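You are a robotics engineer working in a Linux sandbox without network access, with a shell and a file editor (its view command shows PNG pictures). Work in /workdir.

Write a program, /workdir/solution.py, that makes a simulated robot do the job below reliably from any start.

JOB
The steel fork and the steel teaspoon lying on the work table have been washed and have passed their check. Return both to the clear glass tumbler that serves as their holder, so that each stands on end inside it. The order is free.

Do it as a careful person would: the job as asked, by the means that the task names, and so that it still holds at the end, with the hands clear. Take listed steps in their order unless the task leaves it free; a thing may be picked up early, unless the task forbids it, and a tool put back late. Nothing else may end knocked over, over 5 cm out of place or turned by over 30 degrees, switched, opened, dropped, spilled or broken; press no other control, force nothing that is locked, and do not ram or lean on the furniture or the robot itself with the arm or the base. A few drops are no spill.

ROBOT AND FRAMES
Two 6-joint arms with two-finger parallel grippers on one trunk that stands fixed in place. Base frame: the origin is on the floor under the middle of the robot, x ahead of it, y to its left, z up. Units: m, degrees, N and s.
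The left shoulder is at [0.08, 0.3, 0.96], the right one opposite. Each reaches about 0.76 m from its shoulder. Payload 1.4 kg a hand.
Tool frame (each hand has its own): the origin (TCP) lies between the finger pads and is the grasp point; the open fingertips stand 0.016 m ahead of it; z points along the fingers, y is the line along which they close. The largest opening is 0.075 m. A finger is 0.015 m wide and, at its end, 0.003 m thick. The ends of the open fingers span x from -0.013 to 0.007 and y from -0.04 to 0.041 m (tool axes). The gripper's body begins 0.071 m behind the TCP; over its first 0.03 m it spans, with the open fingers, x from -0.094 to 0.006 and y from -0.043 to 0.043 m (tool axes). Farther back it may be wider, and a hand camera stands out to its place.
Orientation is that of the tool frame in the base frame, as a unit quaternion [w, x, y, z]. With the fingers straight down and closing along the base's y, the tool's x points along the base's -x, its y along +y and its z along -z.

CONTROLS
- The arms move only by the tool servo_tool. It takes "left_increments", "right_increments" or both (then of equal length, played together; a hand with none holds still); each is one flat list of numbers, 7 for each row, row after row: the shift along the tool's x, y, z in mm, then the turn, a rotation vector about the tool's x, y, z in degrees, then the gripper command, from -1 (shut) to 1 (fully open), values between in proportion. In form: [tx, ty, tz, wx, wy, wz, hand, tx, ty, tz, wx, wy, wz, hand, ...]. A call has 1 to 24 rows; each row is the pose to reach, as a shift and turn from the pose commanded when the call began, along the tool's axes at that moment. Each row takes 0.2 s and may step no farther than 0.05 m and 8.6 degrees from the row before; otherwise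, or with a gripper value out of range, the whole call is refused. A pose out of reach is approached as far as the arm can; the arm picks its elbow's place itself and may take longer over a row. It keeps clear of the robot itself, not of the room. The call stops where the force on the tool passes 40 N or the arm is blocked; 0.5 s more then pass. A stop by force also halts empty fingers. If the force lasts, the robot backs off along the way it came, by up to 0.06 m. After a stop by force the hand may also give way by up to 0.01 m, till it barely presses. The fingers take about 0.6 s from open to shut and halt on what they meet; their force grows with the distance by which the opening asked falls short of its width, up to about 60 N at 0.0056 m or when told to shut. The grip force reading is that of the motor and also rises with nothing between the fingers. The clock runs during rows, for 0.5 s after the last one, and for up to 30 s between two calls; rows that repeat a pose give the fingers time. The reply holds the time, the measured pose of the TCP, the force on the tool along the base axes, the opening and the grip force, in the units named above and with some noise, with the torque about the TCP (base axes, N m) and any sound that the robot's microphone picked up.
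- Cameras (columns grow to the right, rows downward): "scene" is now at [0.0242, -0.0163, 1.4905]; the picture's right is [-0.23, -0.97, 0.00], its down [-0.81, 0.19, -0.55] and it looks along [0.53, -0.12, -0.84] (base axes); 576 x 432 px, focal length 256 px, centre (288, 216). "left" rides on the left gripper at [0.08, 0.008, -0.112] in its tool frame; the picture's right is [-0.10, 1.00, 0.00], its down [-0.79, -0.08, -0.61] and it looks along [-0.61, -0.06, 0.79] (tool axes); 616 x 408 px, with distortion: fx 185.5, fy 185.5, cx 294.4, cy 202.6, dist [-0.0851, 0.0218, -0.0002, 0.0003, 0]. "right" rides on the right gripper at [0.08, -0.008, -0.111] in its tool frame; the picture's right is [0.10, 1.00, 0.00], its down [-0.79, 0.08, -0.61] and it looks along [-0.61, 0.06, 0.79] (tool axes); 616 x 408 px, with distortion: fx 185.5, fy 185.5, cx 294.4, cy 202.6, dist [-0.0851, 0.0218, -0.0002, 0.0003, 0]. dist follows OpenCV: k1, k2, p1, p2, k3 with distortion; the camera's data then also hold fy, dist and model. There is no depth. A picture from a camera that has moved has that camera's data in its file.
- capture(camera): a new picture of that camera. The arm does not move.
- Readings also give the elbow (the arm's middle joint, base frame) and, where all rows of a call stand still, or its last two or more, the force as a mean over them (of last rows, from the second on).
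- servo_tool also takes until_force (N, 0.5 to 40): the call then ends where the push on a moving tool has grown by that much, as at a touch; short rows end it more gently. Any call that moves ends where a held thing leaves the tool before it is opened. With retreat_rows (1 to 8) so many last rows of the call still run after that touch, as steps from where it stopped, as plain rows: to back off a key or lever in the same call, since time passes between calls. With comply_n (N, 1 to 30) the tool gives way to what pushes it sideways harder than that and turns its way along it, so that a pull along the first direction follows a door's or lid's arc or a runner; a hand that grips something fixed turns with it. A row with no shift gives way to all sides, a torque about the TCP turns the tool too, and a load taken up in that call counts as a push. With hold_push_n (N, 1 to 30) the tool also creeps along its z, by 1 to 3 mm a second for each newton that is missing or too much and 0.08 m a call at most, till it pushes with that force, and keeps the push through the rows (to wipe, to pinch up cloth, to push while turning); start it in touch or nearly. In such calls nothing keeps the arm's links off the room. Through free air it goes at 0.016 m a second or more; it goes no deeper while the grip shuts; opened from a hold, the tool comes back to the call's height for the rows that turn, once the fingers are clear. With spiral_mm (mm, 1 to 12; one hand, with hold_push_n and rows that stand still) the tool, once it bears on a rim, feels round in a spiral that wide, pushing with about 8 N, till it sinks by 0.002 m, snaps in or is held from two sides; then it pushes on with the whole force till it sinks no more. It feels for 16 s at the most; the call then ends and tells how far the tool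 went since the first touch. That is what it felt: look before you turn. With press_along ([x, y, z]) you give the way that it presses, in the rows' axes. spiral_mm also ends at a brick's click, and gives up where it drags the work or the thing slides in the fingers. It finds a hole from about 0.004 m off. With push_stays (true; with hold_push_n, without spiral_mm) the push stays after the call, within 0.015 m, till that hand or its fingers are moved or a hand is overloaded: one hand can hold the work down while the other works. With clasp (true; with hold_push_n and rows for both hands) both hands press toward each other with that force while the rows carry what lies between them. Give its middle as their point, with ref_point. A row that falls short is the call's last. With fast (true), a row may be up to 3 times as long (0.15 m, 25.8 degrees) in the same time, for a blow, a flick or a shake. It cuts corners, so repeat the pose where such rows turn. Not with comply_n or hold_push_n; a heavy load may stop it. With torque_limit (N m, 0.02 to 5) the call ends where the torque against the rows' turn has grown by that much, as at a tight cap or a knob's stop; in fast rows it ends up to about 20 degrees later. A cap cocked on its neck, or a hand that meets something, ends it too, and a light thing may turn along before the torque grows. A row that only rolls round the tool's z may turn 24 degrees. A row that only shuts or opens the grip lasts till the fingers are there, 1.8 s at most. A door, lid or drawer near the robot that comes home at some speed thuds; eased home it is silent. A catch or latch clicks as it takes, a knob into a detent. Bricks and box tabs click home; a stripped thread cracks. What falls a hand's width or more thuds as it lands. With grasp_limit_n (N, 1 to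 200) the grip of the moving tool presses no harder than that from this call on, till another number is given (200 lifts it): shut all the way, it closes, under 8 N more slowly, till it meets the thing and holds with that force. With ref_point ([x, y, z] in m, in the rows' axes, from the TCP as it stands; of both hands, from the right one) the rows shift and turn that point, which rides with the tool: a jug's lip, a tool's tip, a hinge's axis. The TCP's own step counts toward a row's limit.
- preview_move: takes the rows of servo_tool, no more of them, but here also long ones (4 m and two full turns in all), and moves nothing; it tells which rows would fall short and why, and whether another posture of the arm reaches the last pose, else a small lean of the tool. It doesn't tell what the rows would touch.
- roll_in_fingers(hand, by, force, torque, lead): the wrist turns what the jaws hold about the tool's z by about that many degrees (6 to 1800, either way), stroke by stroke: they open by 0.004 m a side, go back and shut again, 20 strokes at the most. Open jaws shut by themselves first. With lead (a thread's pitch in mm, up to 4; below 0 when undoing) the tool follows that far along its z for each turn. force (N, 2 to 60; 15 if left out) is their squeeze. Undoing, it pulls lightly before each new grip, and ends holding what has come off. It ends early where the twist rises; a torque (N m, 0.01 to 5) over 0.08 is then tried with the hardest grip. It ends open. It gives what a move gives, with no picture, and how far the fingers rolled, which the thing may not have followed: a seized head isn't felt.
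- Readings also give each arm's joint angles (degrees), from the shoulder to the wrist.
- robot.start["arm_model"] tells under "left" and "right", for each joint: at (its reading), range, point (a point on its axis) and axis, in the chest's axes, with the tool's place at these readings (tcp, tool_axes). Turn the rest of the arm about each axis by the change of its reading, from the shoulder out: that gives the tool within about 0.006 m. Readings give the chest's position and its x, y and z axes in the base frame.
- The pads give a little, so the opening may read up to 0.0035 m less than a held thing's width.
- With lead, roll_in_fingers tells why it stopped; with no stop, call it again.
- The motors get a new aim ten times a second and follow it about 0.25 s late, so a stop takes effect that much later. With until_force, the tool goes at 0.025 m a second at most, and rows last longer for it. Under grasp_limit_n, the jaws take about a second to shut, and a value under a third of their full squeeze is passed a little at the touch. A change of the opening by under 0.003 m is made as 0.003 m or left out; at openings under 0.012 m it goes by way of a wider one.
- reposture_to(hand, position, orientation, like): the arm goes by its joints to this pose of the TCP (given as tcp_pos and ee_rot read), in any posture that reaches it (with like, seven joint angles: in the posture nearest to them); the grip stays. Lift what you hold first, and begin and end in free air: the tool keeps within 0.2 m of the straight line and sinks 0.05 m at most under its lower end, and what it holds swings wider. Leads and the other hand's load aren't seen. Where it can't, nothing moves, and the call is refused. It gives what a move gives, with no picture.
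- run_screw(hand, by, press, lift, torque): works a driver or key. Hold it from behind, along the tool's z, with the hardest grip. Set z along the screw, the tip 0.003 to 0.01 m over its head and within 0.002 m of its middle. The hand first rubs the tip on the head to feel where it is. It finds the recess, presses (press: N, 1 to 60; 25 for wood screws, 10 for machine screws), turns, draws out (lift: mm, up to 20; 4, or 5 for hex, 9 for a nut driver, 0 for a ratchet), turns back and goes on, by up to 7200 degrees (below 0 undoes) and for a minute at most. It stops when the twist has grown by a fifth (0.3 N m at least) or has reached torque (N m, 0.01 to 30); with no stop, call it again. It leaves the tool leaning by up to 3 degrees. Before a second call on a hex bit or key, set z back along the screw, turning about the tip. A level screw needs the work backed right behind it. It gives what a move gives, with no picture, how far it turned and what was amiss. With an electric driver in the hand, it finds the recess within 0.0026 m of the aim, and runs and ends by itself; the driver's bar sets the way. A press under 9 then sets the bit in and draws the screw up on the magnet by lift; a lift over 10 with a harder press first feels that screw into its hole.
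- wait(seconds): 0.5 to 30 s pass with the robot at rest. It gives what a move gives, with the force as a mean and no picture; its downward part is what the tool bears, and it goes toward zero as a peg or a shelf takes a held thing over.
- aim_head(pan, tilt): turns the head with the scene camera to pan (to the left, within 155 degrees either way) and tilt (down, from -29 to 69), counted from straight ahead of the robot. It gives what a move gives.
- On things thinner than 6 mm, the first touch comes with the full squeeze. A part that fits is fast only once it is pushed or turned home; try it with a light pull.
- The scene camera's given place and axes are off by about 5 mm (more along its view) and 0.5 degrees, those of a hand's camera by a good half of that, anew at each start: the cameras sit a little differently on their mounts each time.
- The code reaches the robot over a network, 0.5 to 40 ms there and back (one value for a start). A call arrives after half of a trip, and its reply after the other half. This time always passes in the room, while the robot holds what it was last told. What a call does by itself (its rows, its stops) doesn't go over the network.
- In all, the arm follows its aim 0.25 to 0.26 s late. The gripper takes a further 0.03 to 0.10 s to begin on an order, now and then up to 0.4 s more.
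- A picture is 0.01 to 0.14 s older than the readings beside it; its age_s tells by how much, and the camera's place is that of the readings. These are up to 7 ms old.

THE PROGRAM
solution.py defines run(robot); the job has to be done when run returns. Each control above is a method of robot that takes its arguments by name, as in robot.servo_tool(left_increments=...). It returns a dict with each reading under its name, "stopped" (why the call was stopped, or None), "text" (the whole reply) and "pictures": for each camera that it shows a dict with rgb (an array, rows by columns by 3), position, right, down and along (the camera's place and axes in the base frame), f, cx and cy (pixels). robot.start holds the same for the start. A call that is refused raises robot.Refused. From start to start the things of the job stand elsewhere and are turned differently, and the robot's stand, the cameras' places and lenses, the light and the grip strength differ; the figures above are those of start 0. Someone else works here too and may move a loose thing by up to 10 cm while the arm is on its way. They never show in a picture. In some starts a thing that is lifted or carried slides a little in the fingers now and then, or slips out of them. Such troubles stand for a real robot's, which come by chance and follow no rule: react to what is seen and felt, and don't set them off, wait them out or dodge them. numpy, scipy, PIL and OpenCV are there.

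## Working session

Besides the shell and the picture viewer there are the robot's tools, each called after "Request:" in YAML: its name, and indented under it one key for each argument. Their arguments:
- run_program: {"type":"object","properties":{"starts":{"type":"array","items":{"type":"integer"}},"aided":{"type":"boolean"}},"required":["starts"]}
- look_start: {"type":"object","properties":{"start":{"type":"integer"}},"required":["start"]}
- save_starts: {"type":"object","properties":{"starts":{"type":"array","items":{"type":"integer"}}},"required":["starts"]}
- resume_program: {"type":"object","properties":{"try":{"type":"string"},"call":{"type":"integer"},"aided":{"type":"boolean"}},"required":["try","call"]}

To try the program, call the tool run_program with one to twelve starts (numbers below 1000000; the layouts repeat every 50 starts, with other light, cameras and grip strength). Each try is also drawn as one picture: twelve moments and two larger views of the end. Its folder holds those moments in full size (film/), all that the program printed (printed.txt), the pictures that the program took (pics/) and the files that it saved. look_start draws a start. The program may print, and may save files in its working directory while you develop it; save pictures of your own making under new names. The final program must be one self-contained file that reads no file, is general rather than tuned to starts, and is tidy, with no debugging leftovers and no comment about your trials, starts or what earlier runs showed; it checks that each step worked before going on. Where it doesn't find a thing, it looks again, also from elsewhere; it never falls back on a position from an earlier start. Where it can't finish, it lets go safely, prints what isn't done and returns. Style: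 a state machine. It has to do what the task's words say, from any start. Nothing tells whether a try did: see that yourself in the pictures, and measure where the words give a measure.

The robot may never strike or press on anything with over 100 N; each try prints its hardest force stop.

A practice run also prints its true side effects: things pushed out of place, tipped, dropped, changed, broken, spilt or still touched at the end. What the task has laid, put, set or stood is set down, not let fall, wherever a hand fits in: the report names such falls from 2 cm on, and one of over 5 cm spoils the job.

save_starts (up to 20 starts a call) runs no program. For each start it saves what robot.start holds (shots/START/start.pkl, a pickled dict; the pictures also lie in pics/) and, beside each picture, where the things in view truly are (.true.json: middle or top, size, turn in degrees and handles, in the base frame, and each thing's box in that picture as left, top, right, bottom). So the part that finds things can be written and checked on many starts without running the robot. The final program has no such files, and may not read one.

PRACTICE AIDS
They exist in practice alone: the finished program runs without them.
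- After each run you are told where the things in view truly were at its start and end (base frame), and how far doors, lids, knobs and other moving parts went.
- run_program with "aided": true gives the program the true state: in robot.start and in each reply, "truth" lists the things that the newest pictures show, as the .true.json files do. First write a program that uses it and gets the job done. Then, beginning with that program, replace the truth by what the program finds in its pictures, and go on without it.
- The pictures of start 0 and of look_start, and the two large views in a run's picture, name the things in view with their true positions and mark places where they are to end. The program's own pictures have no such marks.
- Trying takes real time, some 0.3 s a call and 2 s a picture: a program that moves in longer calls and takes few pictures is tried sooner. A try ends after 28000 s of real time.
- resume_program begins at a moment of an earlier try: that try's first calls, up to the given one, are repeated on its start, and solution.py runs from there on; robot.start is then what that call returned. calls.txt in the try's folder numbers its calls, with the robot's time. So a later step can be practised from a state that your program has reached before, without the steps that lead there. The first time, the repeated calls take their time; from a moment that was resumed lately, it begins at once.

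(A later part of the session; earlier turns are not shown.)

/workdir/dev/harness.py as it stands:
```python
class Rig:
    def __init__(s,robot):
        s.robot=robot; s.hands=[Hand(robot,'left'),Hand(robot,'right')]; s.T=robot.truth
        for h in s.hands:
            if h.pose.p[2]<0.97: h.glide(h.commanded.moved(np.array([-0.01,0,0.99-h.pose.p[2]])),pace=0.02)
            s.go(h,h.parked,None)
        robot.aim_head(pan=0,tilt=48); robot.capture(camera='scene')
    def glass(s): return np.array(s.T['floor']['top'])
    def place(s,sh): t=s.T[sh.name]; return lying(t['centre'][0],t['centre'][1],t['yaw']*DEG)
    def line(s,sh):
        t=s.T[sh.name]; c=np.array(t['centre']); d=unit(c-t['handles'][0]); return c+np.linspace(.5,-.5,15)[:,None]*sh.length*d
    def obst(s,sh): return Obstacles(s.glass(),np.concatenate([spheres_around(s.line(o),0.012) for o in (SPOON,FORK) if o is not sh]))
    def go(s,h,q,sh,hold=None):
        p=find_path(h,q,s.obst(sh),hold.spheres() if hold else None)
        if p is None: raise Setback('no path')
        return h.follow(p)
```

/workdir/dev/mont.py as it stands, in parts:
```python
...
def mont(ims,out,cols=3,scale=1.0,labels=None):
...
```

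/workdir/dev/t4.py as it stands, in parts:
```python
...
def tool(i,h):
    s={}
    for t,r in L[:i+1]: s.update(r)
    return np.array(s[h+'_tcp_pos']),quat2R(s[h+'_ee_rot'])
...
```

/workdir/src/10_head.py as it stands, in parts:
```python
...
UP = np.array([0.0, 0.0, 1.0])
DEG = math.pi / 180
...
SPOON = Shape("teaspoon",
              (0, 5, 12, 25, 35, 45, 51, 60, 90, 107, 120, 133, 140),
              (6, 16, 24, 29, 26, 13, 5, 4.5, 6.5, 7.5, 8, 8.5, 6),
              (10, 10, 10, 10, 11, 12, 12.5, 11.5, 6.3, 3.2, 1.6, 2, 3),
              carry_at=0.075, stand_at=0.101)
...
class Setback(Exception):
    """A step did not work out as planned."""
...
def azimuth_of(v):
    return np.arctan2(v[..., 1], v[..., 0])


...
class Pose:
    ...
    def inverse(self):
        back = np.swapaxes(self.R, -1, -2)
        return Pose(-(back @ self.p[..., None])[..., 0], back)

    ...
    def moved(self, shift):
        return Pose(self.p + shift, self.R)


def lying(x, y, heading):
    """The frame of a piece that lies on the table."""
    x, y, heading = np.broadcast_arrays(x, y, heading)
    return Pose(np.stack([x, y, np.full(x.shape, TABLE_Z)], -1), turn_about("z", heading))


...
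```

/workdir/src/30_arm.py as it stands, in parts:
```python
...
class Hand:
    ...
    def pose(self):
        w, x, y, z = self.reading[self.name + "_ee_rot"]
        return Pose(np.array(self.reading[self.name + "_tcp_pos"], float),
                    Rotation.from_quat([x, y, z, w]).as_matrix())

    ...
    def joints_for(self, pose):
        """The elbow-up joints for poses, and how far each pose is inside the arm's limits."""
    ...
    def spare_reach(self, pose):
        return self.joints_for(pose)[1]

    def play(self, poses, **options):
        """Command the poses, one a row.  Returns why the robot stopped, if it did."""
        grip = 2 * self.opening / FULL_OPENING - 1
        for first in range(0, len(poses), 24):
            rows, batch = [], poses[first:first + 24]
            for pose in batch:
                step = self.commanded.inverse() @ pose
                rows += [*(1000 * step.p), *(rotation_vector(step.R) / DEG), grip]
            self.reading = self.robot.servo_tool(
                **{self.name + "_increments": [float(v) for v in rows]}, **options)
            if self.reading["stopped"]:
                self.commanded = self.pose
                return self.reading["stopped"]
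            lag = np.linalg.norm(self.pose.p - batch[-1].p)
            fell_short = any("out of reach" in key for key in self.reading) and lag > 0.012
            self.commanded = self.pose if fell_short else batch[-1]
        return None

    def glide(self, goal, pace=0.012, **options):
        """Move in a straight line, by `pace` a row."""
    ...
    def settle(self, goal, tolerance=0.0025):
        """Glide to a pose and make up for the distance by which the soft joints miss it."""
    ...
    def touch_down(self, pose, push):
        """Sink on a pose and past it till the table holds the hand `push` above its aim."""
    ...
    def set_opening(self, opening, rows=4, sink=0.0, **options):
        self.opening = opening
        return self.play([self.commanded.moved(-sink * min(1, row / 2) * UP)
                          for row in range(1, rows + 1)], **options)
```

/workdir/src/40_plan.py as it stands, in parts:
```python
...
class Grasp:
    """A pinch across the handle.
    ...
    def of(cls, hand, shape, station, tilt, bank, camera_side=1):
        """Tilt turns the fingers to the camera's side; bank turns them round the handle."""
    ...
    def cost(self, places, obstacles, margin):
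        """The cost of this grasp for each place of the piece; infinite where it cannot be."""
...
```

```bash
cd /workdir && python3 - <<'E'
s=open('src/30_arm.py').read()
s=s.replace('''            lag = np.linalg.norm(self.pose.p - batch[-1].p)
            fell_short = any("out of reach" in key for key in self.reading) and lag > 0.012
''','''            fell_short = any("out of reach" in key for key in self.reading)
''')
open('src/30_arm.py','w').write(s)
E
cat src/10_head.py src/30_arm.py src/40_plan.py > dev/m.py
cat > dev/e6.py <<'E'
def job(robot):
    R=Rig(robot); T=R.T; sh=SPOON; h=R.hands[1]; home=lying(0.40,-0.19,-75*DEG)
    def cycle(g,off,mode,F=30):
        op={'A':0.036,'B':0.036,'C':0.024,'D':0.024}[mode]
        pl=R.place(sh); tgt=(pl@g.tool).moved(off*pl.R[:,1]); h.opening=op; t0=T[sh.name]['tilt']
        R.go(h,h.joints_for(tgt.moved(0.02*UP))[0],sh)
        if np.linalg.norm(R.place(sh).p-pl.p)>0.01: return False,'moved'
        dip=abs(g.tool.R[2,1])*(op-0.006)/2
        h.settle(tgt.moved(0.02*UP))
        h.touch_down(tgt.moved(dip*UP),0.010 if mode=='A' else 0.004); p0=h.pose.p
        if mode!='A': h.glide(h.commanded.moved((p0[2]-h.commanded.p[2]-(0.002 if mode!='D' else -0.002))*UP))
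        p1=h.pose.p
        h.set_opening(0,rows=5,sink=dip,grasp_limit_n=F); w=h.gap; p2=h.pose.p
        st=h.glide(tgt.moved(0.02*UP),pace=0.008); t=T[sh.name]; w2=h.gap; tilt=t['tilt']; rel=h.pose.R.T@(t['centre']-(h.pose@g.tool.inverse()).place(np.array([[0,0,0.007]]))[0])
        good=not st and w2>0.0005; dy=(t['yaw']-azimuth_of(pl.R[:,0])/DEG+180)%360-180
        if good:
            tg=home@g.tool
            if np.linalg.norm(pl.p-home.p)>0.02 or abs(azimuth_of(pl.R[:,0])-azimuth_of(home.R[:,0]))>0.15:
                if h.spare_reach(tg)>0: R.go(h,h.joints_for(tg.moved(0.02*UP))[0],sh)
                else: tg=tgt
            else: tg=tgt
            h.glide(tg.moved((0.004 if w2<0.003 else -0.003)*UP),pace=0.008)
        h.set_opening(0.03,rows=3,grasp_limit_n=200); h.glide(h.commanded.moved(0.025*UP))
        return good,f'pre {t0} w {w2*1000:.1f} tilt {tilt} dyaw {dy:.0f} rel {(rel*1000).round(0)} rise {(p1-p0)[2]*1000:.1f} shift {(h.pose.R.T@(p2-p1)*1000).round(0)}'
    def rehome():
        for k in range(4):
            pl=R.place(sh); ob=R.obst(sh)
            gs=[Grasp.of(h,sh,0.08,t*DEG,b*DEG,sd) for t in (-20,-10,0,10,20) for b in (0,-10,10,-20,20) for sd in (1,-1)]
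            c=[g.cost(pl[None],ob,0.001)[0]+g.cost(home[None],ob,0.001)[0] for g in gs]
            if min(c)==np.inf:
                mid=lying(0.40,-0.19,0*DEG); raise Setback('stuck')
            if cycle(gs[int(np.argmin(c))],0,'C')[0]: return
    for stn in (0.092,0.101):
      for t in (0,20):
        for b,off in ((0,0),(0,0.004),(8,0),(-8,0)):
          for mode in 'ABCD':
            if T[sh.name]['tilt']>60: print('flipped'); return
            g=Grasp.of(h,sh,stn,t*DEG,b*DEG)
            for k in range(2):
                if g.cost(R.place(sh)[None],R.obst(sh),0.002)[0]==np.inf: rehome()
            if g.cost(R.place(sh)[None],R.obst(sh),0.002)[0]==np.inf: print('skip'); continue
            good,s=cycle(g,off,mode); print(stn,t,b,off,mode,'OK ' if good else 'BAD',s)
E
cat dev/m.py dev/spy.py dev/harness.py dev/e6.py > solution.py; python3 - <<'E'
import json,glob
for s in range(50):
    t=json.load(open(glob.glob(f'/workdir/shots/{s}/pics/*scene.true.json')[0]))
    t=t if isinstance(t,list) else t.get('things',t)
    sp=[x for x in t if x['name']=='teaspoon']
    if sp: print(s,sp[0]['centre'][:2],sp[0]['yaw'],end=' | ')
E
```

```text
0 [0.413, -0.211] -147.0 | 1 [0.408, -0.141] -43.0 | 2 [0.374, -0.078] 108.0 | 3 [0.544, -0.052] 111.0 | 4 [0.488, -0.129] -84.0 | 5 [0.471, -0.188] -170.0 | 6 [0.4, -0.217] 83.0 | 7 [0.573, -0.238] -71.0 | 8 [0.532, -0.141] -55.0 | 9 [0.554, -0.089] 154.0 | 10 [0.499, -0.169] 97.0 | 11 [0.398, -0.055] 159.0 | 12 [0.509, -0.023] 127.0 | 13 [0.525, 0.004] -84.0 | 14 [0.466, -0.073] -141.0 | 15 [0.595, -0.109] 42.0 | 16 [0.438, -0.217] 113.0 | 17 [0.458, -0.1] 61.0 | 18 [0.576, -0.116] -16.0 | 19 [0.437, -0.23] -144.0 | 20 [0.466, -0.061] 0.0 | 21 [0.416, -0.069] -82.0 | 22 [0.532, -0.255] 83.0 | 23 [0.402, -0.137] 140.0 | 24 [0.581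, -0.108] 15.0 | 25 [0.327, -0.149] -79.0 | 26 [0.347, -0.104] -90.0 | 27 [0.479, -0.144] 124.0 | 28 [0.449, -0.286] -177.0 | 29 [0.446, -0.126] -144.0 | 30 [0.525, -0.099] 116.0 | 31 [0.59, -0.081] -131.0 | 32 [0.473, -0.008] -147.0 | 33 [0.459, -0.237] -157.0 | 34 [0.427, -0.006] -74.0 | 35 [0.468, -0.189] -68.0 | 36 [0.588, -0.132] -31.0 | 37 [0.506, -0.157] -127.0 | 38 [0.492, -0.23] -147.0 | 39 [0.475, -0.201] 161.0 | 40 [0.629, 0.044] -79.0 | 41 [0.436, -0.135] 42.0 | 42 [0.476, -0.101] -8.0 | 43 [0.501, -0.237] -63.0 | 44 [0.519, -0.178] 29.0 | 45 [0.347, -0.111] -162.0 | 46 [0.542, -0.152] -150.0 | 47 [0.593, -0.069] -165.0 | 48 [0.555, -0.105] 3.0 | 49 [0.466, -0.174] -39.0 | 
```

Request:
run_program:
  starts: [4,35]
  aided: true

```text
start 4: the program ran to its end; ended at 1014 s after 964 calls; force stops 0; side effects: none; picture: runs/012_start4/film.png
truly, at the start (base frame, m): fork middle [0.45, 0.186, 0.911], turned -55.0 degrees; tumbler top [0.606, 0.1, 0.912], turned -65.0 degrees; teaspoon middle [0.488, -0.129, 0.907], turned -84.0 degrees; cutlery drawer middle [0.506, 0.127, 0.768], slid to 0.0 (shut 0.0, open 0.34); tumbler middle [0.606, 0.1, 0.946], turned -65.0 degrees; utensil drawer middle [0.506, -0.45, 0.768], slid to 0.0 (shut 0.0, open 0.34)
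truly, at the end (base frame, m): fork middle [0.45, 0.186, 0.911], turned -55.0 degrees; teaspoon middle [0.422, -0.178, 0.907], turned -59.0 degrees; tumbler middle [0.606, 0.1, 0.946], turned -65.0 degrees; cutlery drawer middle [0.506, 0.127, 0.768], slid to 0.0 (shut 0.0, open 0.34); utensil drawer middle [0.506, -0.45, 0.768], slid to 0.0 (shut 0.0, open 0.34); wire clamp lever middle [0.741, -0.313, 0.982], turned to -0.0 degrees (shut 0.0, open 155.0); wire clamp bow middle [0.742, -0.317, 1.021], slid to 0.0015 (shut 0.0, open 0.009); heap of mustard middle [0.695, -0.406, 0.927]; little mustard dish middle [0.695, -0.407, 0.918], turned -91.0 degrees; clip-top mustard jar middle [0.75, -0.349, 0.957], turned -76.0 degrees; wooden jar lid middle [0.75, -0.35, 1.021], turned to -0.0 degrees (shut 0.0, open 125.0); burlap cloth middle [0.764, -0.371, 0.901], its own corners [[0.567, -0.264, 0.901], [0.717, -0.591, 0.901], [0.962, -0.478, 0.901], [0.815, -0.15, 0.901]], 100% lying open
truly, parts that move: cutlery drawer slides from 0 (shut) to 340 (open) mm: 0 at the start, 0 to 0 on the way, 0 at the end; utensil drawer slides from 0 (shut) to 340 (open) mm: 0 at the start, 0 to 0 on the way, 0 at the end; wire clamp lever turns from 0 (shut) to 155 (open) degrees: -0 at the start, -0 to -0 on the way, -0 at the end; wire clamp bow slides from 0 (shut) to 9 (open) mm: 1.5 at the start, 1.5 to 1.5 on the way, 1.5 at the end; wooden jar lid turns from 0 (shut) to 125 (open) degrees: -0 at the start, -0 to -0 on the way, -0 at the end
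el [ 1. -6. -0.] rise 0.4 shift [-0.  1.  1.]
0.101 0 0 0.004 C OK  pre 18 w 7.0 tilt 4 dyaw 2 rel [ 1. -4. -0.] rise 0.2 shift [1. 1. 0.]
0.101 0 0 0.004 D OK  pre 0 w 7.3 tilt 1 dyaw 3 rel [ 2. -5.  1.] rise 1.3 shift [-0. -0. -0.]
0.101 0 8 0 A OK  pre 0 w 7.0 tilt 2 dyaw 1 rel [ 0. -3.  1.] rise 0.0 shift [1. 4. 2.]
0.101 0 8 0 B OK  pre 0 w 1.8 tilt 79 dyaw -7 rel [ 2. -1. -2.] rise 0.6 shift [-0. -0.  2.]
0.101 0 8 0 C OK  pre 13 w 1.8 tilt 79 dyaw -7 rel [ 3. -1. -3.] rise 0.3 shift [ 1.  0. -0.]
0.101 0 8 0 D OK  pre 13 w 1.5 tilt 78 dyaw -7 rel [ 1. -0.  0.] rise 1.2 shift [ 0. -1. -1.]
0.101 0 -8 0 A OK  pre 13 w 7.3 tilt 5 dyaw 3 rel [ 3. -6. -0.] rise 0.0 shift [ 0. -7.  1.]
0.101 0 -8 0 B OK  pre 13 w 1.5 tilt 84 dyaw 14 rel [ 1. -9. -5.] rise 0.2 shift [ 0. -2.  1.]
0.101 0 -8 0 C OK  pre 0 w 6.8 tilt 2 dyaw 5 rel [ 2. -8. -1.] rise 0.3 shift [ 0. -2.  0.]
0.101 0 -8 0 D OK  pre 5 w 7.0 tilt 1 dyaw 3 rel [ 2. -6.  1.] rise 1.1 shift [ 0. -0.  0.]
0.101 20 0 0 A OK  pre 0 w 7.3 tilt 14 dyaw 0 rel [ 2. -6. -0.] rise 0.0 shift [0. 1. 0.]
0.101 20 0 0 B OK  pre 13 w 7.3 tilt 2 dyaw 2 rel [ 2. -7. -0.] rise 0.6 shift [-0.  1.  0.]
0.101 20 0 0 C OK  pre 0 w 7.3 tilt 16 dyaw -1 rel [ 4. -6.  0.] rise 0.3 shift [1. 0. 1.]
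0.101 20 0 0 D OK  pre 5 w 7.0 tilt 10 dyaw 1 rel [ 3. -6.  1.] rise 0.6 shift [ 0.  1. -0.]
0.101 20 0 0.004 A OK  pre 13 w 1.8 tilt 87 dyaw -6 rel [ 1. -4. -3.] rise 0.0 shift [1. 2. 0.]
0.101 20 0 0.004 B OK  pre 18 w 2.0 tilt 83 dyaw -5 rel [ 4. -4. -2.] rise 0.8 shift [ 1.  0. -0.]
0.101 20 0 0.004 C OK  pre 18 w 7.3 tilt 14 dyaw 0 rel [ 3. -5. -0.] rise 0.4 shift [0. 1. 0.]
0.101 20 0 0.004 D BAD pre 13 w 0.0 tilt 0 dyaw 0 rel [-5.  3. 16.] rise 1.8 shift [-1. -1.  0.]
0.101 20 8 0 A OK  pre 0 w 7.0 tilt 3 dyaw 1 rel [ 2. -4.  1.] rise 0.0 shift [-0.  4.  2.]
0.101 20 8 0 B OK  pre 0 w 1.1 tilt 78 dyaw -7 rel [ 2. -3.  4.] rise 0.2 shift [-0.  0.  2.]
0.101 20 8 0 C OK  pre 13 w 1.1 tilt 77 dyaw -6 rel [ 1. -3.  5.] rise 0.8 shift [ 2. -3. -3.]
0.101 20 8 0 D OK  pre 13 w 0.9 tilt 76 dyaw -7 rel [ 0. -3.  5.] rise 0.8 shift [ 2. -4. -3.]
0.101 20 -8 0 A OK  pre 5 w 1.1 tilt 83 dyaw 14 rel [  2. -11.   4.] rise 0.0 shift [-0. -4.  1.]
0.101 20 -8 0 B OK  pre 13 w 0.9 tilt 80 dyaw 14 rel [  3. -10.   5.] rise 0.3 shift [ 1. -2. -2.]
0.101 20 -8 0 C OK  pre 13 w 0.9 tilt 80 dyaw 14 rel [  2. -11.   3.] rise 0.2 shift [ 2. -2. -5.]
0.101 20 -8 0 D OK  pre 13 w 0.7 tilt 80 dyaw 14 rel [  2. -11.   4.] rise 1.3 shift [ 3. -1. -4.]

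start 35: the program ran to its end; ended at 1013 s after 984 calls; force stops 0; side effects: none; picture: runs/012_start35/film.png
truly, at the start (base frame, m): fork middle [0.429, 0.15, 0.911], turned -2.0 degrees; tumbler top [0.735, 0.023, 0.912], turned 65.0 degrees; teaspoon middle [0.468, -0.189, 0.907], turned -68.0 degrees; cutlery drawer middle [0.506, 0.127, 0.768], slid to 0.0 (shut 0.0, open 0.34); utensil drawer middle [0.506, -0.45, 0.768], slid to 0.0 (shut 0.0, open 0.34)
truly, at the end (base frame, m): fork middle [0.429, 0.15, 0.911], turned -2.0 degrees; tumbler top [0.735, 0.023, 0.912], turned 65.0 degrees; teaspoon middle [0.41, -0.188, 0.907], turned -76.0 degrees; utensil drawer middle [0.506, -0.45, 0.768], slid to 0.0 (shut 0.0, open 0.34); cutlery drawer middle [0.506, 0.127, 0.768], slid to 0.0 (shut 0.0, open 0.34); wire clamp lever middle [0.741, -0.313, 0.982], turned to -0.0 degrees (shut 0.0, open 155.0); heap of mustard middle [0.695, -0.406, 0.927]; little mustard dish middle [0.695, -0.407, 0.918], turned -91.0 degrees; wire clamp bow middle [0.742, -0.317, 1.021], slid to 0.0015 (shut 0.0, open 0.009); tumbler middle [0.735, 0.023, 0.946], turned 65.0 degrees; clip-top mustard jar middle [0.75, -0.349, 0.957], turned -76.0 degrees; wooden jar lid middle [0.75, -0.35, 1.021], turned to -0.0 degrees (shut 0.0, open 125.0); burlap cloth middle [0.764, -0.371, 0.901], its own corners [[0.567, -0.264, 0.901], [0.717, -0.591, 0.901], [0.962, -0.478, 0.901], [0.815, -0.15, 0.901]], 100% lying open; frankfurter sausage middle [0.75, -0.453, 0.927]
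truly, parts that move: cutlery drawer slides from 0 (shut) to 340 (open) mm: 0 at the start, 0 to 0 on the way, 0 at the end; utensil drawer slides from 0 (shut) to 340 (open) mm: 0 at the start, 0 to 0 on the way, 0 at the end; wire clamp lever turns from 0 (shut) to 155 (open) degrees: -0 at the start, -0 to -0 on the way, -0 at the end; wire clamp bow slides from 0 (shut) to 9 (open) mm: 1.5 at the start, 1.5 to 1.5 on the way, 1.5 at the end; wooden jar lid turns from 0 (shut) to 125 (open) degrees: -0 at the start, -0 to -0 on the way, -0 at the end
 shift [0. 1. 1.]
0.101 0 0 0 D OK  pre 18 w 7.0 tilt 15 dyaw 2 rel [-1. -3. -1.] rise 0.7 shift [-0.  0.  0.]
0.101 0 0 0.004 A OK  pre 18 w 7.3 tilt 12 dyaw 1 rel [-1. -3. -2.] rise 0.0 shift [1. 6. 1.]
0.101 0 0 0.004 B OK  pre 18 w 7.3 tilt 15 dyaw 3 rel [-0. -5.  5.] rise 0.3 shift [-1. -0.  0.]
0.101 0 0 0.004 C OK  pre 18 w 7.3 tilt 16 dyaw 3 rel [ 1. -3. -2.] rise 0.4 shift [0. 1. 0.]
0.101 0 0 0.004 D BAD pre 13 w 0.0 tilt 0 dyaw -2 rel [ 3.  1. 17.] rise 0.6 shift [-0. -0. -1.]
0.101 0 8 0 A OK  pre 0 w 7.3 tilt 1 dyaw -1 rel [ 1. -2. -2.] rise 0.0 shift [1. 1. 3.]
0.101 0 8 0 B OK  pre 0 w 7.3 tilt 9 dyaw 0 rel [ 2. -1. -1.] rise 0.2 shift [0. 2. 1.]
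0.101 0 8 0 C OK  pre 18 w 7.5 tilt 16 dyaw 3 rel [ 1. -2.  5.] rise 0.5 shift [-0.  1.  1.]
0.101 0 8 0 D OK  pre 18 w 7.3 tilt 11 dyaw 0 rel [ 0. -2. -0.] rise 0.5 shift [-1. -0.  0.]
0.101 0 -8 0 A OK  pre 18 w 7.3 tilt 12 dyaw 3 rel [ 1. -5. -1.] rise 0.0 shift [-1. -6.  1.]
0.101 0 -8 0 B OK  pre 18 w 1.5 tilt 88 dyaw 11 rel [ 1. -7.  6.] rise 0.3 shift [ 0. -3.  1.]
0.101 0 -8 0 C OK  pre 18 w 1.5 tilt 86 dyaw 11 rel [ 0. -8. -5.] rise 0.2 shift [ 0. -1.  0.]
0.101 0 -8 0 D OK  pre 5 w 7.5 tilt 2 dyaw 1 rel [ 1. -6.  1.] rise 0.9 shift [ 0. -0.  0.]
0.101 20 0 0 A OK  pre 5 w 7.5 tilt 8 dyaw 0 rel [ 0. -2.  1.] rise 0.0 shift [1. 4. 1.]
0.101 20 0 0 B OK  pre 13 w 0.8 tilt 80 dyaw -8 rel [0. 1. 5.] rise 0.5 shift [ 3. -2. -5.]
0.101 20 0 0 C OK  pre 18 w 7.5 tilt 16 dyaw 2 rel [-0.  0.  1.] rise 0.5 shift [-0.  1.  0.]
0.101 20 0 0 D OK  pre 18 w 7.3 tilt 15 dyaw 2 rel [-0. -3.  2.] rise 0.2 shift [-0. -0.  0.]
0.101 20 0 0.004 A OK  pre 18 w 7.5 tilt 12 dyaw 2 rel [-1. -2.  1.] rise 0.0 shift [1. 5. 1.]
0.101 20 0 0.004 B OK  pre 18 w 7.5 tilt 14 dyaw 2 rel [-0. -3.  1.] rise 0.2 shift [1. 1. 1.]
0.101 20 0 0.004 C OK  pre 18 w 7.5 tilt 16 dyaw 3 rel [ 2. -4.  1.] rise 0.2 shift [-0.  0.  0.]
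0.101 20 0 0.004 D OK  pre 18 w 7.3 tilt 18 dyaw 3 rel [ 3. -2.  2.] rise 0.3 shift [ 1. -0. -0.]
   !! 822 stopped in row 3 (right hand): the held thing left the tool; the commanded pose is now the measured one None []
0.101 20 8 0 A BAD pre 0 w 0.0 tilt 13 dyaw 0 rel [ 4. -9.  7.] rise 0.0 shift [ 2. -3. -1.]
0.101 20 8 0 B BAD pre 13 w 0.0 tilt 18 dyaw -2 rel [-4. -1. 13.] rise 0.4 shift [-0.  1.  1.]
0.101 20 8 0 C BAD pre 18 w 0.0 tilt 5 dyaw -1 rel [-5. -2. 14.] rise 0.4 shift [0. 0. 0.]
0.101 20 8 0 D BAD pre 5 w 0.0 tilt 5 dyaw 0 rel [-6. -1. 13.] rise 1.5 shift [-0. -1.  0.]
skip
skip
skip
skip
```

```bash
cd /workdir && paste <(grep -v '!!' runs/012_start4/printed.txt | cut -c1-72) <(grep -v '!!' runs/012_start35/printed.txt | cut -c1-72) | column -t -s $'\t'; grep -c '!!' runs/012_start*/printed.txt
```

```text
runs/012_start35/printed.txt:3
runs/012_start4/printed.txt:0bash: column: command not found
```

```bash
cd /workdir && paste <(grep -v '!!' runs/012_start4/printed.txt | sed 's/rel.*//' | awk '{printf "%-62s\n",$0}') <(grep -v '!!' runs/012_start35/printed.txt | sed 's/rel.*//')
```

```text
0.092 0 0 0 A OK  pre 18 w 6.6 tilt 14 dyaw 4                 	0.092 0 0 0 A BAD moved
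0.092 0 0 0 B OK  pre 18 w 6.6 tilt 5 dyaw 4                  	0.092 0 0 0 B OK  pre 0 w 6.7 tilt 5 dyaw 0 
0.092 0 0 0 C OK  pre 5 w 6.6 tilt 2 dyaw 1                   	0.092 0 0 0 C OK  pre 0 w 7.0 tilt 2 dyaw 0 
0.092 0 0 0 D OK  pre 0 w 6.6 tilt 1 dyaw 3                   	0.092 0 0 0 D OK  pre 5 w 6.7 tilt 5 dyaw 1 
0.092 0 0 0.004 A OK  pre 0 w 6.6 tilt 4 dyaw 1               	0.092 0 0 0.004 A OK  pre 5 w 7.0 tilt 4 dyaw 0 
0.092 0 0 0.004 B OK  pre 0 w 2.0 tilt 87 dyaw -7             	0.092 0 0 0.004 B OK  pre 5 w 7.0 tilt 4 dyaw 0 
0.092 0 0 0.004 C OK  pre 13 w 1.8 tilt 86 dyaw -6            	0.092 0 0 0.004 C OK  pre 0 w 6.5 tilt 14 dyaw -3 
0.092 0 0 0.004 D OK  pre 18 w 6.6 tilt 7 dyaw 2              	0.092 0 0 0.004 D OK  pre 13 w 6.7 tilt 16 dyaw -3 
0.092 0 8 0 A OK  pre 13 w 2.0 tilt 79 dyaw -7                	0.092 0 8 0 A OK  pre 13 w 1.8 tilt 75 dyaw -10 
0.092 0 8 0 B OK  pre 18 w 6.6 tilt 11 dyaw 4                 	0.092 0 8 0 B OK  pre 18 w 6.7 tilt 14 dyaw 1 
0.092 0 8 0 C OK  pre 5 w 6.2 tilt 0 dyaw 1                   	0.092 0 8 0 C OK  pre 18 w 6.7 tilt 15 dyaw 1 
0.092 0 8 0 D OK  pre 5 w 6.4 tilt 3 dyaw 2                   	0.092 0 8 0 D OK  pre 18 w 6.7 tilt 13 dyaw 1 
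0.092 0 -8 0 A OK  pre 5 w 1.8 tilt 94 dyaw -5                	0.092 0 -8 0 A OK  pre 18 w 7.0 tilt 6 dyaw 1 
0.092 0 -8 0 B OK  pre 13 w 6.6 tilt 6 dyaw 4                 	0.092 0 -8 0 B OK  pre 0 w 6.7 tilt 12 dyaw -1 
0.092 0 -8 0 C OK  pre 13 w 6.6 tilt 14 dyaw 1                	0.092 0 -8 0 C OK  pre 13 w 7.0 tilt 5 dyaw 1 
0.092 0 -8 0 D OK  pre 13 w 6.4 tilt 14 dyaw 1                	0.092 0 -8 0 D OK  pre 0 w 6.7 tilt 0 dyaw 1 
0.092 20 0 0 A OK  pre 13 w 1.8 tilt 87 dyaw -6               	0.092 20 0 0 A OK  pre 0 w 7.3 tilt 1 dyaw 1 
0.092 20 0 0 B OK  pre 5 w 6.6 tilt 16 dyaw 0                 	0.092 20 0 0 B OK  pre 0 w 7.0 tilt 3 dyaw 0 
0.092 20 0 0 C OK  pre 18 w 6.6 tilt 13 dyaw 0                	0.092 20 0 0 C OK  pre 5 w 7.0 tilt 4 dyaw 0 
0.092 20 0 0 D OK  pre 13 w 6.4 tilt 16 dyaw 0                	0.092 20 0 0 D OK  pre 5 w 7.0 tilt 4 dyaw 1 
0.092 20 0 0.004 A OK  pre 18 w 7.0 tilt 2 dyaw 4             	0.092 20 0 0.004 A OK  pre 5 w 7.0 tilt 9 dyaw 2 
0.092 20 0 0.004 B OK  pre 0 w 6.6 tilt 17 dyaw 0             	0.092 20 0 0.004 B OK  pre 0 w 7.5 tilt 7 dyaw 3 
0.092 20 0 0.004 C OK  pre 18 w 1.8 tilt 87 dyaw -6           	0.092 20 0 0.004 C OK  pre 5 w 7.3 tilt 7 dyaw 2 
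0.092 20 0 0.004 D BAD pre 0 w 0.0 tilt 5 dyaw 0              	0.092 20 0 0.004 D OK  pre 0 w 7.0 tilt 2 dyaw -1 
0.092 20 8 0 A OK  pre 5 w 6.6 tilt 6 dyaw 1                  	0.092 20 8 0 A OK  pre 5 w 6.7 tilt 1 dyaw -1 
0.092 20 8 0 B OK  pre 13 w 1.8 tilt 80 dyaw -7               	0.092 20 8 0 B OK  pre 0 w 6.7 tilt 2 dyaw 0 
0.092 20 8 0 C OK  pre 0 w 6.6 tilt 8 dyaw 0                  	0.092 20 8 0 C OK  pre 0 w 6.5 tilt 1 dyaw 0 
0.092 20 8 0 D OK  pre 13 w 1.3 tilt 77 dyaw -6               	0.092 20 8 0 D BAD pre 0 w 0.0 tilt 0 dyaw 0 
0.092 20 -8 0 A OK  pre 0 w 6.6 tilt 21 dyaw 0                	skip
0.092 20 -8 0 B OK  pre 18 w 6.6 tilt 17 dyaw 1               	skip
0.092 20 -8 0 C OK  pre 18 w 6.8 tilt 11 dyaw 3               	skip
0.092 20 -8 0 D OK  pre 13 w 1.8 tilt 95 dyaw -6              	skip
0.101 0 0 0 A OK  pre 18 w 7.0 tilt 8 dyaw 2                  	0.101 0 0 0 A OK  pre 5 w 7.3 tilt 13 dyaw -2 
0.101 0 0 0 B OK  pre 13 w 6.8 tilt 15 dyaw -1                	0.101 0 0 0 B OK  pre 18 w 7.0 tilt 16 dyaw 2 
0.101 0 0 0 C OK  pre 13 w 7.0 tilt 17 dyaw -1                	0.101 0 0 0 C OK  pre 18 w 7.3 tilt 18 dyaw 3 
0.101 0 0 0 D OK  pre 13 w 1.5 tilt 86 dyaw -7                	0.101 0 0 0 D OK  pre 18 w 7.0 tilt 15 dyaw 2 
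0.101 0 0 0.004 A OK  pre 18 w 7.0 tilt 16 dyaw 6             	0.101 0 0 0.004 A OK  pre 18 w 7.3 tilt 12 dyaw 1 
0.101 0 0 0.004 B OK  pre 18 w 7.0 tilt 10 dyaw 6             	0.101 0 0 0.004 B OK  pre 18 w 7.3 tilt 15 dyaw 3 
0.101 0 0 0.004 C OK  pre 18 w 7.0 tilt 4 dyaw 2              	0.101 0 0 0.004 C OK  pre 18 w 7.3 tilt 16 dyaw 3 
0.101 0 0 0.004 D OK  pre 0 w 7.3 tilt 1 dyaw 3               	0.101 0 0 0.004 D BAD pre 13 w 0.0 tilt 0 dyaw -2 
0.101 0 8 0 A OK  pre 0 w 7.0 tilt 2 dyaw 1                   	0.101 0 8 0 A OK  pre 0 w 7.3 tilt 1 dyaw -1 
0.101 0 8 0 B OK  pre 0 w 1.8 tilt 79 dyaw -7                 	0.101 0 8 0 B OK  pre 0 w 7.3 tilt 9 dyaw 0 
0.101 0 8 0 C OK  pre 13 w 1.8 tilt 79 dyaw -7                	0.101 0 8 0 C OK  pre 18 w 7.5 tilt 16 dyaw 3 
0.101 0 8 0 D OK  pre 13 w 1.5 tilt 78 dyaw -7                	0.101 0 8 0 D OK  pre 18 w 7.3 tilt 11 dyaw 0 
0.101 0 -8 0 A OK  pre 13 w 7.3 tilt 5 dyaw 3                 	0.101 0 -8 0 A OK  pre 18 w 7.3 tilt 12 dyaw 3 
0.101 0 -8 0 B OK  pre 13 w 1.5 tilt 84 dyaw 14               	0.101 0 -8 0 B OK  pre 18 w 1.5 tilt 88 dyaw 11 
0.101 0 -8 0 C OK  pre 0 w 6.8 tilt 2 dyaw 5                  	0.101 0 -8 0 C OK  pre 18 w 1.5 tilt 86 dyaw 11 
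0.101 0 -8 0 D OK  pre 5 w 7.0 tilt 1 dyaw 3                  	0.101 0 -8 0 D OK  pre 5 w 7.5 tilt 2 dyaw 1 
0.101 20 0 0 A OK  pre 0 w 7.3 tilt 14 dyaw 0                 	0.101 20 0 0 A OK  pre 5 w 7.5 tilt 8 dyaw 0 
0.101 20 0 0 B OK  pre 13 w 7.3 tilt 2 dyaw 2                 	0.101 20 0 0 B OK  pre 13 w 0.8 tilt 80 dyaw -8 
0.101 20 0 0 C OK  pre 0 w 7.3 tilt 16 dyaw -1                	0.101 20 0 0 C OK  pre 18 w 7.5 tilt 16 dyaw 2 
0.101 20 0 0 D OK  pre 5 w 7.0 tilt 10 dyaw 1                 	0.101 20 0 0 D OK  pre 18 w 7.3 tilt 15 dyaw 2 
0.101 20 0 0.004 A OK  pre 13 w 1.8 tilt 87 dyaw -6           	0.101 20 0 0.004 A OK  pre 18 w 7.5 tilt 12 dyaw 2 
0.101 20 0 0.004 B OK  pre 18 w 2.0 tilt 83 dyaw -5           	0.101 20 0 0.004 B OK  pre 18 w 7.5 tilt 14 dyaw 2 
0.101 20 0 0.004 C OK  pre 18 w 7.3 tilt 14 dyaw 0            	0.101 20 0 0.004 C OK  pre 18 w 7.5 tilt 16 dyaw 3 
0.101 20 0 0.004 D BAD pre 13 w 0.0 tilt 0 dyaw 0             	0.101 20 0 0.004 D OK  pre 18 w 7.3 tilt 18 dyaw 3 
0.101 20 8 0 A OK  pre 0 w 7.0 tilt 3 dyaw 1                  	0.101 20 8 0 A BAD pre 0 w 0.0 tilt 13 dyaw 0 
0.101 20 8 0 B OK  pre 0 w 1.1 tilt 78 dyaw -7                	0.101 20 8 0 B BAD pre 13 w 0.0 tilt 18 dyaw -2 
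0.101 20 8 0 C OK  pre 13 w 1.1 tilt 77 dyaw -6               	0.101 20 8 0 C BAD pre 18 w 0.0 tilt 5 dyaw -1 
0.101 20 8 0 D OK  pre 13 w 0.9 tilt 76 dyaw -7               	0.101 20 8 0 D BAD pre 5 w 0.0 tilt 5 dyaw 0 
0.101 20 -8 0 A OK  pre 5 w 1.1 tilt 83 dyaw 14               	skip
0.101 20 -8 0 B OK  pre 13 w 0.9 tilt 80 dyaw 14              	skip
0.101 20 -8 0 C OK  pre 13 w 0.9 tilt 80 dyaw 14              	skip
0.101 20 -8 0 D OK  pre 13 w 0.7 tilt 80 dyaw 14              	skip
```

```bash
cd /workdir && cat > dev/pics.py <<'E'
import pickle,glob,sys,cv2,numpy as np
def shots(run):
    L=pickle.load(open(run+'/log.pkl','rb')); out=[]; mark={}; rd=L[0][2]; truth={}
    for k,kw,r in L:
        if k=='mark': mark=kw; continue
        for t in r.get('truth',[]):
            if 'centre' in t: truth[t['name']]=t
            elif t['name']=='tumbler': truth['floor']=t
        if 'left_tcp_pos' in r: rd=r
        if k=='capture':
            c=kw['camera']; out.append(dict(mark,cam=c,pic=r['pictures'][c],rd=rd,truth=dict(truth),run=run))
    return out
if __name__=='__main__':
    sys.path.insert(0,'dev'); from mont import mont
    tags=sys.argv[1].split(','); ims=[];lb=[]
    for run in sys.argv[2:]:
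        for i,s in enumerate(shots(run)):
            if s['tag'] in tags: ims.append(s['pic']['rgb'][...,::-1].copy()); lb.append(f"{run[-7:]} {i} {s['tag']} {s['cam']}")
    mont(ims[:12],'dev/v.png',3,1.0,lb)
E
python3 dev/pics.py aim runs/009_start0 runs/009_start8
```

```text
(no output)
```

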